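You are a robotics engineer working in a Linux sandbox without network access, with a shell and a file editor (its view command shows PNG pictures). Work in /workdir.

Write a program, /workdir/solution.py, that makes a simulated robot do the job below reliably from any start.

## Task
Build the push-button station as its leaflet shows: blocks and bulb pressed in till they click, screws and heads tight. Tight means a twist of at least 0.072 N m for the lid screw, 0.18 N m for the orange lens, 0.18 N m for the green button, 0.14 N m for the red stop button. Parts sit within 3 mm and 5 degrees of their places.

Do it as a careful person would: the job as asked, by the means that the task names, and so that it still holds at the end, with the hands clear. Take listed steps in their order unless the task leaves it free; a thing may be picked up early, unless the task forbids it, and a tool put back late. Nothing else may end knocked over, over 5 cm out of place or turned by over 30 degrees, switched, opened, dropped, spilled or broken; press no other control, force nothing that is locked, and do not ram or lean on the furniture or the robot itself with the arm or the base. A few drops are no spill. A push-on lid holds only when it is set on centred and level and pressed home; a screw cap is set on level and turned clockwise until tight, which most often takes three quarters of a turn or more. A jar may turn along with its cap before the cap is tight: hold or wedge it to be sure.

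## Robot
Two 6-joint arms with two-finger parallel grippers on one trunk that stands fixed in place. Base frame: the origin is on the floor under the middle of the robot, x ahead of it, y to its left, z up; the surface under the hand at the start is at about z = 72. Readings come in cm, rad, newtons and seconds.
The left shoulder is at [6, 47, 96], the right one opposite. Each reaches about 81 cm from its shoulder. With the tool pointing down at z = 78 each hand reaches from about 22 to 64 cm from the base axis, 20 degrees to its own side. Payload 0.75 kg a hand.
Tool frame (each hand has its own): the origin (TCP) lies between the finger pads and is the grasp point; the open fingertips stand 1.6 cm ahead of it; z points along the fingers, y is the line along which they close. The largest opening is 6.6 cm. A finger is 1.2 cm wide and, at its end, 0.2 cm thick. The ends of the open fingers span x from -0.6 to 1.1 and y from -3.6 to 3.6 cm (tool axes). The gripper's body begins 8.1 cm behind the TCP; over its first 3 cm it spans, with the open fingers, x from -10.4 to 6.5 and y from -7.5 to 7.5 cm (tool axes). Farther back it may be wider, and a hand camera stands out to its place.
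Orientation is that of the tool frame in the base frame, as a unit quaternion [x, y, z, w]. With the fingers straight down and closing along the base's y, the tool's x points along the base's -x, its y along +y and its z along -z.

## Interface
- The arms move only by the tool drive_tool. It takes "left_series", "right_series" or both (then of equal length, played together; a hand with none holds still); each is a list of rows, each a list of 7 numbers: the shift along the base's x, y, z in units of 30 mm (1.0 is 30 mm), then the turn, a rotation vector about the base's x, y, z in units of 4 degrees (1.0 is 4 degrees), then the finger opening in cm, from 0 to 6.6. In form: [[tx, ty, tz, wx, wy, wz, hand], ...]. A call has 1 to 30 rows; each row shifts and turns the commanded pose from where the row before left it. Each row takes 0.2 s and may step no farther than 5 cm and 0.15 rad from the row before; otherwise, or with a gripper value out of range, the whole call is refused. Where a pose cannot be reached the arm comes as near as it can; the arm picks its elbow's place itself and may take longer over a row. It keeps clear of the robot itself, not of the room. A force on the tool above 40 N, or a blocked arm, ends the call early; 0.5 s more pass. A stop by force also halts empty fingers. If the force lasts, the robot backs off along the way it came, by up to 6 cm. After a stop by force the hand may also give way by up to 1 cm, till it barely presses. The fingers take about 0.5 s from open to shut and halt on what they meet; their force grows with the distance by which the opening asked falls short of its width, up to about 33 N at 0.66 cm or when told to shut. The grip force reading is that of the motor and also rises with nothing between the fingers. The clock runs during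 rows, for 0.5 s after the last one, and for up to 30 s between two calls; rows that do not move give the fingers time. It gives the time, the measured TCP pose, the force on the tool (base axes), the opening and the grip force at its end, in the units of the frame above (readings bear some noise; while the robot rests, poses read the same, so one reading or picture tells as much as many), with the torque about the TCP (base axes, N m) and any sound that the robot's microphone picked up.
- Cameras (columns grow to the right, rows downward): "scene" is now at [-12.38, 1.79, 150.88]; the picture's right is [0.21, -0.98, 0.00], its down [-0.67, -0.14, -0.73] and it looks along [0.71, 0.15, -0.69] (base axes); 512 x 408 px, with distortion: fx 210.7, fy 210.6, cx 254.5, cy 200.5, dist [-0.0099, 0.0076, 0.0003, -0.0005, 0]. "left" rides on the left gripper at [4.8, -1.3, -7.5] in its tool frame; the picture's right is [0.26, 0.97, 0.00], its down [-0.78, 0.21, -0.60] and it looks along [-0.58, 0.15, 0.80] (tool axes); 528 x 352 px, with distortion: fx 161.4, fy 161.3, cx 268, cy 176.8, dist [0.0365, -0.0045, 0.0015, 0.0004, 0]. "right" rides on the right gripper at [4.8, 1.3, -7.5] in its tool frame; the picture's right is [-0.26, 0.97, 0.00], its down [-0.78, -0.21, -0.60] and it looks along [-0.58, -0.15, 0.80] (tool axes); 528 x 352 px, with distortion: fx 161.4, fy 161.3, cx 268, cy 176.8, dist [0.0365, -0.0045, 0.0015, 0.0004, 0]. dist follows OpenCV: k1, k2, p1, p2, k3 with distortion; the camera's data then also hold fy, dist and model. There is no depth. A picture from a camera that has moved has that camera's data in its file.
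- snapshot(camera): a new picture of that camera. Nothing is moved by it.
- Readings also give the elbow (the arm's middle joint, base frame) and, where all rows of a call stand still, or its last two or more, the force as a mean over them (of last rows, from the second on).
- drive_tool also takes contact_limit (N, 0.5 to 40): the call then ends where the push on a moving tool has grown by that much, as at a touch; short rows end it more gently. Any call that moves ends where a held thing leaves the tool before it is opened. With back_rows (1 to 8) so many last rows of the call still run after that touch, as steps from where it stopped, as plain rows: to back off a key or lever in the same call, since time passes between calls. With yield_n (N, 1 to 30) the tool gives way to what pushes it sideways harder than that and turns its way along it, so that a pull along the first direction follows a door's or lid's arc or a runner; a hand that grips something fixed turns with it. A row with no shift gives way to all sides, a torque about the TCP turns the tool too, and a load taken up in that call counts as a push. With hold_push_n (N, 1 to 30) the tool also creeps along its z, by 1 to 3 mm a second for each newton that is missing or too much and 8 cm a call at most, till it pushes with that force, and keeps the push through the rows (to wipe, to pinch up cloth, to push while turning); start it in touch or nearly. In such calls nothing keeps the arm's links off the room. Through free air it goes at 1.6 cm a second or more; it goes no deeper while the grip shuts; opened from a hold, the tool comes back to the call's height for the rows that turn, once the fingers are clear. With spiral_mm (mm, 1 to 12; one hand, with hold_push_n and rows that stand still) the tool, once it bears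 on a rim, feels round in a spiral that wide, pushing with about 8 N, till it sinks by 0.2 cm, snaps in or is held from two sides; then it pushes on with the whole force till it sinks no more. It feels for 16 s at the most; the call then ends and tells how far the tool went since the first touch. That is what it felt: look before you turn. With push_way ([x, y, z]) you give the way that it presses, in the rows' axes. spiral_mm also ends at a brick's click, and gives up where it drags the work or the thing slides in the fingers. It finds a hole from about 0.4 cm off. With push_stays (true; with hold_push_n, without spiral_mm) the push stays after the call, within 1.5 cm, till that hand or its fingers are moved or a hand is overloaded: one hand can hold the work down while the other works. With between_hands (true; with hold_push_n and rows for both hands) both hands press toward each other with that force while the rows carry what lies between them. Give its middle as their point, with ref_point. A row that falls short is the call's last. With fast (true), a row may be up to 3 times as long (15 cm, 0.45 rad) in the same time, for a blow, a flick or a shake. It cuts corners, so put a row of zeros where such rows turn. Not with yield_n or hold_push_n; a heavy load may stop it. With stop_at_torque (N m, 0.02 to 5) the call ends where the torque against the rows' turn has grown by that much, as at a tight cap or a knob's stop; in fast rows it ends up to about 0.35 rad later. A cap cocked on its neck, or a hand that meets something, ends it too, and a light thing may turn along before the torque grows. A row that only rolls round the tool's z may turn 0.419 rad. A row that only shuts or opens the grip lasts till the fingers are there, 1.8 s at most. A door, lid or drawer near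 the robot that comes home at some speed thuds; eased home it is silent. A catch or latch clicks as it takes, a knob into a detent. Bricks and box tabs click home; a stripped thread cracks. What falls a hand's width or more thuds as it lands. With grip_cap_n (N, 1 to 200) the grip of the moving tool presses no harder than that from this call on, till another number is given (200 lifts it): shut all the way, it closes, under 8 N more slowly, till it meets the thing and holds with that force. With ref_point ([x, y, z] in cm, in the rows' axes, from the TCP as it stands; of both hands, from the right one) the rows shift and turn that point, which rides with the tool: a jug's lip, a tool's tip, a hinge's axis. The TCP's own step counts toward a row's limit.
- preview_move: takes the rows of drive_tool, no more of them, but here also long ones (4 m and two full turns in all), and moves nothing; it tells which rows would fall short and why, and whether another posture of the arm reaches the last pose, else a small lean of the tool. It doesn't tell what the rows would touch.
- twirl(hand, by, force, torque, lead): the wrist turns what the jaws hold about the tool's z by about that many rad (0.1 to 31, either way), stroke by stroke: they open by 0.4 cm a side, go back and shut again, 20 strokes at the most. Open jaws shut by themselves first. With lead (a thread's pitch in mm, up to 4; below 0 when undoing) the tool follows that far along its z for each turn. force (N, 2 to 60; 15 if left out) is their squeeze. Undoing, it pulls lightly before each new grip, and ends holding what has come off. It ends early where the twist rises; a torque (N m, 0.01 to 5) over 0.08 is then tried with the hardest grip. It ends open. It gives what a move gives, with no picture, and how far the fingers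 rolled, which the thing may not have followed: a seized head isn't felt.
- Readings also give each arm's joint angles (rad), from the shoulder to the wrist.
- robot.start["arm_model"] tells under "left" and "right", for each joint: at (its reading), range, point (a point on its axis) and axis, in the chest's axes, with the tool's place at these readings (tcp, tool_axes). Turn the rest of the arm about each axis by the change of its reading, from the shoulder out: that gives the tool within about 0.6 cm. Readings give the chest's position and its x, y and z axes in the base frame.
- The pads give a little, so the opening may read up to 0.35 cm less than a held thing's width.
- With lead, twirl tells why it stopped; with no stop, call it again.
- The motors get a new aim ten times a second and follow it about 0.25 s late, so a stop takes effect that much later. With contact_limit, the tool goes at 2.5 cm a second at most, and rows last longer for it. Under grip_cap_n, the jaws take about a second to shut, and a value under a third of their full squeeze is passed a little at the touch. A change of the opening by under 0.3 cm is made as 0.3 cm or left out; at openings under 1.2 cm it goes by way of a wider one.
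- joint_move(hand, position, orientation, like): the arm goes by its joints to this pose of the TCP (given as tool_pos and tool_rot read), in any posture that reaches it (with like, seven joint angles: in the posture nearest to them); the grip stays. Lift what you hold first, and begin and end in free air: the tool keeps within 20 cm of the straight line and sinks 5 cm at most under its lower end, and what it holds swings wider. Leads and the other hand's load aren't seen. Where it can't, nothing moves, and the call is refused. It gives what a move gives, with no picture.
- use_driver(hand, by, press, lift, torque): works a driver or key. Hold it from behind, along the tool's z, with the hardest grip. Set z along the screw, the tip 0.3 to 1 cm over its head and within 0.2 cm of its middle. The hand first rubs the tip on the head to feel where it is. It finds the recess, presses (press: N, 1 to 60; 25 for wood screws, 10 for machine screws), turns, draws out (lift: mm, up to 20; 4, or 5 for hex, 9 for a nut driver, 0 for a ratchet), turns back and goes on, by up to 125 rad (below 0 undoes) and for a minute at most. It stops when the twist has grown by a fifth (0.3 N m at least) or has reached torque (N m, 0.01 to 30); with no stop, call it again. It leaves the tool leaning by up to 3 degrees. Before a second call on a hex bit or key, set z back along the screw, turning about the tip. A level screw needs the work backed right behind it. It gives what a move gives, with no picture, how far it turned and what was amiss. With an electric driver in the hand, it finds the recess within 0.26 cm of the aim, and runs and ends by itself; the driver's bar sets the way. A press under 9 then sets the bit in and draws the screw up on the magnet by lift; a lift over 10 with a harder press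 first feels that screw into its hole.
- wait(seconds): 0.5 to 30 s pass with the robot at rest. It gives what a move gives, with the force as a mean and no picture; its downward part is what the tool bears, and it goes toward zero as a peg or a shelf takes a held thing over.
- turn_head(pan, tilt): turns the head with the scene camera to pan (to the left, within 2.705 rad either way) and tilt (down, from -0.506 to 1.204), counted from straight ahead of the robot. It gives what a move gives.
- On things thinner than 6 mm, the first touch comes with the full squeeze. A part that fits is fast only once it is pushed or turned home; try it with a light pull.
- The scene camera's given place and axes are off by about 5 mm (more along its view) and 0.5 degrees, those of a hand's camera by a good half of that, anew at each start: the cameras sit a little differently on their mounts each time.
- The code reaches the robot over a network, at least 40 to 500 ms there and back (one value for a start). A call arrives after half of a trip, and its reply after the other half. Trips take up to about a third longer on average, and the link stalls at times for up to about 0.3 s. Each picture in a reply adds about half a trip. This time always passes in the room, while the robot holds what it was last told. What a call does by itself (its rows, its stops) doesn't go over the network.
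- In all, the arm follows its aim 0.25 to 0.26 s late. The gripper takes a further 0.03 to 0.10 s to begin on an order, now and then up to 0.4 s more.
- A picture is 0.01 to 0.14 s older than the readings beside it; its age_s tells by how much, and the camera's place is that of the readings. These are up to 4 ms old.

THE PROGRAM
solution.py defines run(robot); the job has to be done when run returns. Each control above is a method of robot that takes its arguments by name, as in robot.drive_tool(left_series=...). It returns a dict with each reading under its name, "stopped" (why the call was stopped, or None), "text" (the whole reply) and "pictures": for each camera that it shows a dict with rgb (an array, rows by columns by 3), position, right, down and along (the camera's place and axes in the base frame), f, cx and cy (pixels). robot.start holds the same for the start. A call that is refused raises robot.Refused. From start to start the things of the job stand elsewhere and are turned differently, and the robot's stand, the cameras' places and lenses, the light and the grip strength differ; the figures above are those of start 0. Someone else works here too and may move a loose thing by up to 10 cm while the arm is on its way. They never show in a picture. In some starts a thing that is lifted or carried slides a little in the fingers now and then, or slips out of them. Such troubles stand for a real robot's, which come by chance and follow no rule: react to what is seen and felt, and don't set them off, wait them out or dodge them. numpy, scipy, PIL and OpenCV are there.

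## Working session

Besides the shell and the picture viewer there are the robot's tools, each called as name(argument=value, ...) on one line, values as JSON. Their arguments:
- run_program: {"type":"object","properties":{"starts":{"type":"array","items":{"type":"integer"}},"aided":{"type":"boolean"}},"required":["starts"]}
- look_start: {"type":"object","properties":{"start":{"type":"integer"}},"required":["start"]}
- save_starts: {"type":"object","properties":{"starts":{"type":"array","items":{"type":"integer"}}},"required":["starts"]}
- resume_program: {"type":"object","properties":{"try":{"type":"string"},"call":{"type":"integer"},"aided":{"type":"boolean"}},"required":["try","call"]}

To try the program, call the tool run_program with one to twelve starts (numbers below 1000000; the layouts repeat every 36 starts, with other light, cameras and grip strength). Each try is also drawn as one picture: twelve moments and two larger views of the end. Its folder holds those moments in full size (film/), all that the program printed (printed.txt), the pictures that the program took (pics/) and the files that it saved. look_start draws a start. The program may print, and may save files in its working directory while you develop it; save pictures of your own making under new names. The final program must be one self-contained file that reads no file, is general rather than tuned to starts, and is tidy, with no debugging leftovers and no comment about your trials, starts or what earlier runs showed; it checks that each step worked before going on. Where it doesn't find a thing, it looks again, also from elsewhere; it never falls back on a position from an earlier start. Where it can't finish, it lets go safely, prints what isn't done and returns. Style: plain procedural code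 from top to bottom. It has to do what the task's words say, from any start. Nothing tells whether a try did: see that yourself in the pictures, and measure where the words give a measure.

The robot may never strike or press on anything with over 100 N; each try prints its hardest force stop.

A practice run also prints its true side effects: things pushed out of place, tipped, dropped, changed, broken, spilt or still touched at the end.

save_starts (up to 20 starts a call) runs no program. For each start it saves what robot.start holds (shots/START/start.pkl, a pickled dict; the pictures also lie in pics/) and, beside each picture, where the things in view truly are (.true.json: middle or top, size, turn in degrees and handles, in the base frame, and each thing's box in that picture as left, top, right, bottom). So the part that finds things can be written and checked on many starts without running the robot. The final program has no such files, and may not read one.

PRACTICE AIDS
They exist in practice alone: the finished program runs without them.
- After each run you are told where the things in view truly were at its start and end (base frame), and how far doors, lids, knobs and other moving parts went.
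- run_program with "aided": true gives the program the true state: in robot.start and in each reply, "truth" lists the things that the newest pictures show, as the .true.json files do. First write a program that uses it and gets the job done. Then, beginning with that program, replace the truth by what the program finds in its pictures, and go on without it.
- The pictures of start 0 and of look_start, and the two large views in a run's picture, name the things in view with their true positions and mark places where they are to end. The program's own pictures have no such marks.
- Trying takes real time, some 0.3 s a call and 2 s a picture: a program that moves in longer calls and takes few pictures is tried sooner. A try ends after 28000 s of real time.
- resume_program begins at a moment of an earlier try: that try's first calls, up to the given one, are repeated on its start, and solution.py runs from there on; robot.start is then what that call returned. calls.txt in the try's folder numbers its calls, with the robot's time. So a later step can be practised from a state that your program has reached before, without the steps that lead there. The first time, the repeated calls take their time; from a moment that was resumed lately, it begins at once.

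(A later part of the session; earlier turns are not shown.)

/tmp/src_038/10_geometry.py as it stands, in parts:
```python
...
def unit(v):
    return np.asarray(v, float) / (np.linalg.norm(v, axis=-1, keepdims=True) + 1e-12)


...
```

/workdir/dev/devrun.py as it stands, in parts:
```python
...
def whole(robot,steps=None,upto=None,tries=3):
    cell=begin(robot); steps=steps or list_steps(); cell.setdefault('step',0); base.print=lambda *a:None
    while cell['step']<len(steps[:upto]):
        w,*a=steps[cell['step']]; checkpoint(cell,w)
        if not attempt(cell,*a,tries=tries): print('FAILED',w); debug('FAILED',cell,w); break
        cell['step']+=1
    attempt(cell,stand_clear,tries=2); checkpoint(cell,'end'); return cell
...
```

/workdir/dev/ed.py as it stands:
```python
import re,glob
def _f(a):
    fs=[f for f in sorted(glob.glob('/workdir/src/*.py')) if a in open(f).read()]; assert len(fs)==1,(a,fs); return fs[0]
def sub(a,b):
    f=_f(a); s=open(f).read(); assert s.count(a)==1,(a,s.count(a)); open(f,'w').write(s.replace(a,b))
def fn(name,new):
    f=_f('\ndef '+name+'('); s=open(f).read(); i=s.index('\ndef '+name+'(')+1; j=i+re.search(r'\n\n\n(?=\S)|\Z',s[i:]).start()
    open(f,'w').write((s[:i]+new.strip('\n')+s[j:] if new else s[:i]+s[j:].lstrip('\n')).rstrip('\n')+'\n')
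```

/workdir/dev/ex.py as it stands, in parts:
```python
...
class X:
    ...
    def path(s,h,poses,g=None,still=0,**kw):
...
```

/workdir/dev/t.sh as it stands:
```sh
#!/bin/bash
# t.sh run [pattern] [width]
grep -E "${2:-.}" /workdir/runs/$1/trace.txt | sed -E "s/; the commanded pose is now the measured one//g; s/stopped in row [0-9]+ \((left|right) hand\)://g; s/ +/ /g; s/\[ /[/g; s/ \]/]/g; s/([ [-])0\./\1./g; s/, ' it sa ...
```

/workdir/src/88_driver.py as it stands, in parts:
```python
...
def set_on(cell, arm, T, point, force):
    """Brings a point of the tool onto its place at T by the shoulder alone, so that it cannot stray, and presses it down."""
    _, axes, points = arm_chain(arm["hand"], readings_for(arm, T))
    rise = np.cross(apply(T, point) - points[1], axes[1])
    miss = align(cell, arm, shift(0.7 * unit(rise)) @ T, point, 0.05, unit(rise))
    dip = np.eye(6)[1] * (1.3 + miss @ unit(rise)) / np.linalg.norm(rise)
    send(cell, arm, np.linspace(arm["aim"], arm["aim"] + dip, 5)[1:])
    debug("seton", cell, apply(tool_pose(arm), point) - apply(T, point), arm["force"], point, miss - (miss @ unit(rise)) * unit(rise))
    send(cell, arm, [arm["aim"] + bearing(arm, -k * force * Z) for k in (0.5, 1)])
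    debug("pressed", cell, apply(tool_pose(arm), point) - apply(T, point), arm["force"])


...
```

resume_program(try="036_start31", call=462, aided=true)

```text
start 31: the program ran to its end; ended at 1293 s after 266 calls; force stops 0; side effects: none; picture: runs/039_start31/film.png
truly, at the start (base frame, cm): station lid middle [29.1, -0.3, 74.8], turned -82.0 degrees; white legend plate middle [42.3, 33.8, 73.0], turned 140.0 degrees; black legend plate middle [42.6, 19.0, 73.3], turned -90.0 degrees; red legend plate middle [42.6, 25.5, 73.3], turned -90.0 degrees; white lamp block middle [28.8, 18.3, 73.8], turned 8.0 degrees; green switch block middle [58.7, 24.1, 73.6], turned 9.0 degrees; red switch block middle [55.5, -16.6, 73.8], turned 113.0 degrees; pilot bulb middle [38.7, 11.1, 73.5], turned -32.0 degrees; lid screw middle [42.3, -21.8, 74.9], turned -90.0 degrees; lid screw middle [42.3, -26.2, 74.9], turned -90.0 degrees; orange lens middle [26.6, -28.0, 74.2], turned -22.0 degrees; green button middle [26.1, -34.8, 73.8], turned 169.0 degrees; red stop button middle [25.9, -22.5, 74.3], turned -75.0 degrees; station case middle [45.3, -5.0, 74.8], turned -90.0 degrees; button kit board middle [41.3, -5.0, 73.6], turned -90.0 degrees; red screwdriver middle [50.3, -29.5, 74.4], turned 90.0 degrees
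truly, at the end (base frame, cm): station lid middle [33.1, -9.6, 78.3], turned -91.0 degrees; white legend plate middle [42.3, 33.9, 73.0], turned 139.0 degrees; black legend plate middle [42.6, 19.0, 73.3], turned -90.0 degrees; red legend plate middle [42.6, 25.5, 73.3], turned -90.0 degrees; white lamp block middle [28.8, 18.3, 73.8], turned 9.0 degrees; green switch block middle [58.7, 24.0, 73.5], turned 7.0 degrees; red switch block middle [55.5, -16.6, 73.8], turned 148.0 degrees; pilot bulb middle [38.7, 11.1, 73.5], turned -32.0 degrees; orange lens middle [26.6, -28.0, 74.2], turned -22.0 degrees; green button middle [26.1, -34.8, 73.8], turned 169.0 degrees; red stop button middle [39.4, -33.5, 74.3], turned -106.0 degrees; red screwdriver middle [50.8, -29.5, 74.4], turned 91.0 degrees
```

```bash
cd /workdir; dev/t.sh 039_start31 "CHECK|turned|seton|pressed|again|confirm|slant|stood|swung|SETB|check|NOTE" 190
```

```text
[462 760s] CHECKPOINT turn the right screw in cpu 0 real 0
[473 781s] turned right screw .2 inf .04 [1.7 .2 5.3] .79 [(77.9, 56.0)]
[487 810s] turned right screw .2 inf .01 [-.4 .2 7.5] .79 [(77.9, 95.0)]
[499 836s] turned right screw .2 inf .01 [-.3 .2 5.1] .79 [(77.8, 137.0)]
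[514 868s] turned right screw .2 inf .01 [.9 .6 5.8] .79 [(77.7, 177.0)]
[527 897s] turned right screw .2 inf .11 [.5 -.3 7.8] .76 [(77.7, 18.0)]
[535 912s] check right screw .677 [.022 -.002 -.031 .008 .003 .002]
[535 912s] CHECKPOINT turn the left screw in cpu 2 real 305
[546 937s] turned left screw .2 inf .03 [1. .9 4.9] .79 [(77.9, 70.0)]
[559 963s] turned left screw .2 inf .05 [-1.1 1.1 1.6] .79 [(77.9, 109.0)]
[576 999s] turned left screw .2 inf .05 [.4 .9 .5] .79 [(77.8, 150.0)]
[588 1025s] turned left screw .2 inf .04 [-.3 .9 7.9] .76 [(77.7, 192.0)]
[603 1057s] turned left screw .2 inf .1 [.6 -.8 9.2] .76 [(77.7, 33.0)]
[611 1071s] check left screw .611 [.044 -.053 .003 -.007 -.016 -.]
[611 1071s] CHECKPOINT tighten the screws cpu 3 real 605
[636 1122s] slant [-.021 .868 .] [-.771 -.024 -.636] [13.37 .324 11.33] 3.2
[643 1135s] stood [.728 -.071 -.068] [44. -11. 72.89] [-.4 -.4 5.3]
[646 1142s] swung [-2.51 -1.48 5.15] [-.276 .11 -.327 -.002 .006 .016]
[648 1144s] slant [-.004 -.002 .] [.06 -.005 -.998] [-.032 .06 16.895] 3.17
[658 1168s] seton [-.104 -.034 .098] [-.4 -1.2 -1.2] [-.246 .152 16.859] [-.042 .02 .005]
[659 1169s] pressed [-.059 -.006 .011] [1.4 -.8 8.]
[660 1173s] the torque grew by the amount asked [' the torque grew by the amount asked']
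[661 1173s] turned right screw .108 2.083 -.04 [.3 .8 4.1] [-.197 -.111 -.283] []
[662 1174s] again [-.19 -.102 -.298] [-.1 -.3 6.1] -.05
[663 1176s] the torque grew by the amount asked [' the torque grew by the amount asked']
[664 1176s] confirm right screw .13 .143 -.02 [.6 .2 3.7] [-.188 -.075 -.288] []
[665 1177s] slant [-.009 -.015 .] [.078 -.01 -.997] [-.246 .152 16.859] 3.13
[675 1199s] seton [.049 -.067 .635] [-1.2 -3.6 -1.1] [-.356 .116 16.835] [.037 -.005 -.004]
[676 1200s] pressed [.057 -.274 -.147] [1.9 .2 3.7]
[677 1201s] the torque grew by the amount asked [' the torque grew by the amount asked']
[678 1201s] turned left screw .108 .38 -.03 [1.7 1.8 3.4] [-.052 -.282 -.244] [(77.7, 18.0)]
[679 1202s] again [-.042 -.287 -.243] [-1. -2.1 1.9] -.01
[680 1204s] the torque grew by the amount asked [' the torque grew by the amount asked']
[681 1204s] confirm left screw .13 .159 -.01 [.4 -.9 2.4] [-.089 -.27 -.251] [(77.7, 12.0)]
[682 1205s] slant [-.005 -.888 .006] [.084 -.008 -.996] [-.356 .116 16.835] 3.13
[690 1221s] stood [.399 .15 .161] [44. -11. 72.89] [2.1 -.9 11.4]
[693 1228s] swung [.21 1.04 4.9] [-.033 -.1 -.236 -.004 .005 .002]
[695 1230s] slant [.003 -.005 -.004] [-.763 .002 -.647] [12.829 -.085 11.002] 3.13
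[713 1260s] check right screw .644 [.027 -.002 -.044 .003 .005 .]
[719 1272s] check left screw .554 [.037 -.062 .004 -.003 -.009 -.001]
[719 1272s] CHECKPOINT put the screwdriver back cpu 8 real 961
[728 1293s] CHECKPOINT end cpu 8 real 976
```

```bash
cd /workdir/dev; python - <<'EOF'
from ed import *
sub("    dip = np.eye(6)[1] * (1.3 + miss @ unit(rise)) / np.linalg.norm(rise)\n",
    "    dip = np.eye(6)[1] * ((1.3 + miss @ unit(rise)) / np.linalg.norm(rise) + FRICTION[1] * (1 - arm[\"play\"][1]))\n")
sub("np.linspace(arm[\"aim\"], arm[\"aim\"] + dip, 5)[1:]","np.linspace(arm[\"aim\"], arm[\"aim\"] + dip, 7)[1:]")
EOF
cat > ../solution.py <<'EOF'
import sys; sys.path.insert(0,'/workdir/dev')
from devrun import *
def run(robot):
    whole(robot)
EOF
cat > /tmp/mon.sh <<'EOF'
while true; do echo "$(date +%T) $(free -m | awk '/Mem/{print $3,$7}') $(ps -eo rss,cmd | grep -v grep | grep -i python | awk '{printf "%d ",$1/1024}')"; sleep 60; done
EOF
(setsid nohup bash /tmp/mon.sh > /tmp/mon.log 2>&1 &) ; df -h /workdir | tail -1; du -sh /workdir/runs
```

```text
/dev/vda        252G  6.2G   76G   8% /
4.6G	/workdir/runs
```

run_program(starts=[2,24,28,19,26,5], aided=true)

```text
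start 2: the program ran to its end; ended at 424 s after 255 calls; force stops 1, the hardest at 41 N; side effects: pb red is still touched; picture: runs/040_start2/film.png
truly, at the start (base frame, cm): station lid middle [33.8, 5.0, 74.8], turned -90.0 degrees; white legend plate middle [47.4, 46.8, 72.4], turned -68.0 degrees; black legend plate middle [26.3, 13.9, 73.3], turned 34.0 degrees; red legend plate middle [54.6, 42.7, 73.3], turned -164.0 degrees; white lamp block middle [37.3, 43.7, 73.4], turned 76.0 degrees; green switch block middle [55.4, 19.2, 73.8], turned 148.0 degrees; red switch block middle [56.2, 0.9, 73.8], turned -17.0 degrees; pilot bulb middle [31.7, 31.2, 73.5], turned -47.0 degrees; lid screw middle [42.3, -11.8, 74.9], turned -90.0 degrees; lid screw middle [42.3, -16.2, 74.9], turned -90.0 degrees; orange lens middle [27.2, -21.3, 74.2], turned -169.0 degrees; green button middle [37.0, -36.8, 72.9], turned -167.0 degrees; red stop button middle [28.5, -12.3, 74.3], turned 45.0 degrees; red screwdriver middle [50.3, -19.5, 74.4], turned 90.0 degrees; button kit board middle [41.3, 5.0, 73.6], turned -90.0 degrees; station case middle [45.3, 5.0, 74.8], turned -90.0 degrees
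truly, at the end (base frame, cm): station lid middle [33.8, 5.0, 74.8], turned -90.0 degrees; white legend plate middle [47.4, 46.8, 72.4], turned -68.0 degrees; black legend plate middle [26.3, 13.9, 73.3], turned 34.0 degrees; red legend plate middle [54.6, 42.7, 73.3], turned -164.0 degrees; white lamp block middle [45.3, 9.6, 75.7], turned -90.0 degrees; green switch block middle [45.3, 5.0, 75.9], turned 90.0 degrees; red switch block middle [35.6, -16.1, 83.4], turned 179.0 degrees; pilot bulb middle [31.7, 31.0, 73.5], turned -96.0 degrees; lid screw middle [42.3, -11.8, 74.9], turned -90.0 degrees; lid screw middle [42.3, -16.2, 74.9], turned -90.0 degrees; green button middle [37.0, -36.8, 72.9], turned -167.0 degrees; red stop button middle [28.5, -12.3, 74.3], turned 45.0 degrees; red screwdriver middle [50.3, -19.5, 74.4], turned 90.0 degrees; button kit board middle [41.3, 5.0, 73.6], turned -90.0 degrees; station case middle [45.3, 5.0, 74.8], turned -90.0 degrees
FAILED fit the red switch block

start 24: the program ran to its end; ended at 2950 s after 1596 calls; force stops 0; side effects: none; picture: runs/040_start24/film.png
truly, at the start (base frame, cm): station lid middle [33.8, -5.0, 74.8], turned -90.0 degrees; white legend plate middle [54.9, 31.5, 73.7], turned -137.0 degrees; black legend plate middle [31.3, 12.6, 73.3], turned 151.0 degrees; red legend plate middle [42.1, 33.5, 73.0], turned 178.0 degrees; white lamp block middle [43.3, 12.5, 74.5], turned -90.0 degrees; green switch block middle [59.0, 22.4, 73.4], turned 0.0 degrees; red switch block middle [59.5, 4.8, 73.4], turned 0.0 degrees; pilot bulb middle [28.7, 5.6, 73.5], turned -28.0 degrees; lid screw middle [42.3, -21.8, 74.9], turned -90.0 degrees; lid screw middle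 [42.3, -26.2, 74.9], turned -90.0 degrees; orange lens middle [32.9, -47.0, 73.3], turned 82.0 degrees; green button middle [28.0, -36.5, 73.8], turned -95.0 degrees; red stop button middle [27.2, 1.0, 74.3], turned -11.0 degrees; station case middle [45.3, -5.0, 74.8], turned -90.0 degrees; button kit board middle [41.3, -5.0, 73.6], turned -90.0 degrees; red screwdriver middle [50.3, -29.5, 74.4], turned 90.0 degrees
truly, at the end (base frame, cm): station lid middle [44.8, -4.8, 78.3], turned -90.0 degrees; white legend plate middle [44.1, -0.2, 79.7], turned -91.0 degrees; black legend plate middle [44.1, -4.8, 79.7], turned -89.0 degrees; red legend plate middle [44.1, -9.4, 79.7], turned -89.0 degrees; lid screw middle [44.9, -12.6, 77.7], turned -93.0 degrees; lid screw middle [44.8, 3.0, 77.7], turned -72.0 degrees; orange lens middle [44.8, -0.2, 80.8], turned 177.0 degrees; green button middle [44.8, -4.8, 80.4], turned -98.0 degrees; red stop button middle [44.8, -9.4, 81.0], turned 165.0 degrees; red screwdriver middle [50.1, -29.5, 74.4], turned 90.0 degrees

start 28: the program ran to its end; ended at 3083 s after 1634 calls; force stops 0; side effects: none; picture: runs/040_start28/film.png
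truly, at the start (base frame, cm): station lid middle [38.4, 6.4, 74.8], turned 98.0 degrees; white legend plate middle [59.8, 27.2, 73.3], turned -81.0 degrees; black legend plate middle [47.6, 24.0, 73.3], turned -90.0 degrees; red legend plate middle [56.6, 40.1, 72.4], turned 32.0 degrees; white lamp block middle [34.7, 25.3, 73.8], turned -33.0 degrees; green switch block middle [60.7, 1.1, 73.8], turned 87.0 degrees; red switch block middle [61.2, 16.6, 73.8], turned -53.0 degrees; pilot bulb middle [35.6, 19.1, 73.5], turned 24.0 degrees; lid screw middle [47.3, -16.8, 74.9], turned -90.0 degrees; lid screw middle [47.3, -21.2, 74.9], turned -90.0 degrees; orange lens middle [30.0, 0.4, 74.2], turned 73.0 degrees; green button middle [41.1, -11.2, 73.8], turned -7.0 degrees; red stop button middle [31.1, -10.8, 74.3], turned -115.0 degrees; button kit board middle [46.3, 0.0, 73.6], turned -90.0 degrees; station case middle [50.3, 0.0, 74.8], turned -90.0 degrees; red screwdriver middle [55.3, -24.5, 74.4], turned 90.0 degrees
truly, at the end (base frame, cm): station lid middle [50.8, -0.9, 78.3], turned -92.0 degrees; white legend plate middle [50.3, 3.7, 79.7], turned -92.0 degrees; black legend plate middle [50.3, -0.8, 79.8], turned -104.0 degrees; red legend plate middle [50.0, -5.5, 79.7], turned -91.0 degrees; lid screw middle [50.6, -8.7, 77.7], turned -105.0 degrees; lid screw middle [51.1, 6.9, 77.7], turned -73.0 degrees; orange lens middle [51.0, 3.7, 80.8], turned -167.0 degrees; green button middle [50.8, -0.9, 80.5], turned 9.0 degrees; red stop button middle [50.7, -5.5, 81.0], turned -125.0 degrees; red screwdriver middle [55.7, -24.9, 74.4], turned 91.0 degrees

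start 19: the program ran to its end; ended at 2858 s after 1579 calls; force stops 0; side effects: none; picture: runs/040_start19/film.png
truly, at the start (base frame, cm): station lid middle [38.8, -5.0, 74.8], turned -90.0 degrees; white legend plate middle [55.0, 35.4, 72.4], turned -25.0 degrees; black legend plate middle [47.6, 19.0, 73.3], turned -90.0 degrees; red legend plate middle [47.6, 35.3, 72.4], turned -78.0 degrees; white lamp block middle [36.5, 13.2, 73.8], turned -135.0 degrees; green switch block middle [64.4, 17.7, 73.3], turned 0.0 degrees; red switch block middle [64.1, 11.8, 73.4], turned -4.0 degrees; pilot bulb middle [31.0, 4.2, 73.5], turned 18.0 degrees; lid screw middle [47.3, -21.8, 74.9], turned -90.0 degrees; lid screw middle [47.3, -26.2, 74.9], turned -90.0 degrees; orange lens middle [33.1, -23.0, 74.2], turned 74.0 degrees; green button middle [32.6, -42.8, 73.5], turned 179.0 degrees; red stop button middle [31.6, -16.5, 74.3], turned 37.0 degrees; button kit board middle [46.3, -5.0, 73.6], turned -90.0 degrees; station case middle [50.3, -5.0, 74.8], turned -90.0 degrees; red screwdriver middle [55.3, -29.5, 74.4], turned 90.0 degrees
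truly, at the end (base frame, cm): station lid middle [49.7, -5.2, 78.3], turned -91.0 degrees; white legend plate middle [49.0, -0.6, 79.7], turned -91.0 degrees; black legend plate middle [49.0, -5.2, 79.7], turned -92.0 degrees; red legend plate middle [48.9, -9.9, 79.7], turned -90.0 degrees; lid screw middle [49.6, -13.1, 77.7], turned -109.0 degrees; lid screw middle [49.8, 2.5, 77.7], turned -59.0 degrees; orange lens middle [49.7, -0.6, 80.8], turned 67.0 degrees; green button middle [49.7, -5.2, 80.4], turned -66.0 degrees; red stop button middle [49.6, -9.8, 81.0], turned 39.0 degrees; red screwdriver middle [55.3, -29.8, 74.4], turned 90.0 degrees

start 26: the program ran to its end; ended at 800 s after 402 calls; force stops 0; side effects: pb white on the floor; picture: runs/040_start26/film.png
truly, at the start (base frame, cm): station lid middle [33.8, 5.0, 74.8], turned -90.0 degrees; white legend plate middle [44.3, 45.5, 72.4], turned 24.0 degrees; black legend plate middle [24.5, 1.6, 73.3], turned -174.0 degrees; red legend plate middle [53.7, 43.6, 73.0], turned 36.0 degrees; white lamp block middle [23.9, 8.1, 73.5], turned 177.0 degrees; green switch block middle [56.4, 1.3, 73.8], turned -23.0 degrees; red switch block middle [57.9, 10.0, 73.8], turned 16.0 degrees; pilot bulb middle [38.0, 41.7, 73.5], turned 45.0 degrees; lid screw middle [42.3, -11.8, 74.9], turned -90.0 degrees; lid screw middle [42.3, -16.2, 74.9], turned -90.0 degrees; orange lens middle [31.6, -31.1, 74.2], turned 100.0 degrees; green button middle [28.7, -18.0, 73.8], turned -40.0 degrees; red stop button middle [30.1, -10.6, 74.3], turned -180.0 degrees; station case middle [45.3, 5.0, 74.8], turned -90.0 degrees; button kit board middle [41.3, 5.0, 73.6], turned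 -90.0 degrees; red screwdriver middle [50.3, -19.5, 74.4], turned 90.0 degrees
truly, at the end (base frame, cm): station lid middle [33.8, 5.0, 74.8], turned -90.0 degrees; white legend plate middle [44.3, 45.5, 72.4], turned 24.0 degrees; black legend plate middle [24.5, 1.6, 73.3], turned -174.0 degrees; red legend plate middle [53.7, 43.6, 73.0], turned 36.0 degrees; green switch block middle [56.4, 1.3, 73.8], turned -23.0 degrees; red switch block middle [57.9, 10.0, 73.8], turned 16.0 degrees; lid screw middle [42.3, -11.8, 74.9], turned -90.0 degrees; lid screw middle [42.3, -16.2, 74.9], turned -90.0 degrees; orange lens middle [31.6, -31.1, 74.2], turned 100.0 degrees; green button middle [28.7, -18.0, 73.8], turned -40.0 degrees; red stop button middle [30.1, -10.6, 74.3], turned -180.0 degrees; red screwdriver middle [50.3, -19.5, 74.4], turned 90.0 degrees
FAILED fit the white lamp block

start 5: the program ran to its end; ended at 2971 s after 1696 calls; force stops 0; side effects: none; picture: runs/040_start5/film.png
truly, at the start (base frame, cm): station lid middle [38.8, -5.0, 74.8], turned -90.0 degrees; white legend plate middle [57.1, 36.5, 72.4], turned -85.0 degrees; black legend plate middle [34.8, 8.4, 73.3], turned 160.0 degrees; red legend plate middle [44.4, 32.3, 73.2], turned 88.0 degrees; white lamp block middle [40.2, -20.4, 73.8], turned 157.0 degrees; green switch block middle [64.4, 14.2, 73.4], turned -9.0 degrees; red switch block middle [62.5, 28.3, 73.8], turned 17.0 degrees; pilot bulb middle [51.1, 8.7, 73.5], turned -103.0 degrees; lid screw middle [47.3, -21.8, 74.9], turned -90.0 degrees; lid screw middle [47.3, -26.2, 74.9], turned -90.0 degrees; orange lens middle [43.9, -49.8, 73.4], turned 180.0 degrees; green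 button middle [34.9, -19.7, 73.8], turned -53.0 degrees; red stop button middle [33.2, -40.0, 74.3], turned -165.0 degrees; red screwdriver middle [55.3, -29.5, 74.4], turned 90.0 degrees; button kit board middle [46.3, -5.0, 73.6], turned -90.0 degrees; station case middle [50.3, -5.0, 74.8], turned -90.0 degrees
truly, at the end (base frame, cm): station lid middle [49.2, -3.9, 78.3], turned -87.0 degrees; white legend plate middle [48.3, 0.6, 79.7], turned -86.0 degrees; black legend plate middle [48.5, -3.9, 79.7], turned -88.0 degrees; red legend plate middle [48.8, -8.6, 79.7], turned -87.0 degrees; lid screw middle [49.6, -11.8, 77.7], turned -94.0 degrees; lid screw middle [48.8, 3.8, 77.7], turned -92.0 degrees; orange lens middle [49.0, 0.7, 80.8], turned 116.0 degrees; green button middle [49.2, -3.9, 80.4], turned -52.0 degrees; red stop button middle [49.4, -8.5, 81.0], turned -125.0 degrees; red screwdriver middle [55.1, -29.6, 74.4], turned 90.0 degrees
```

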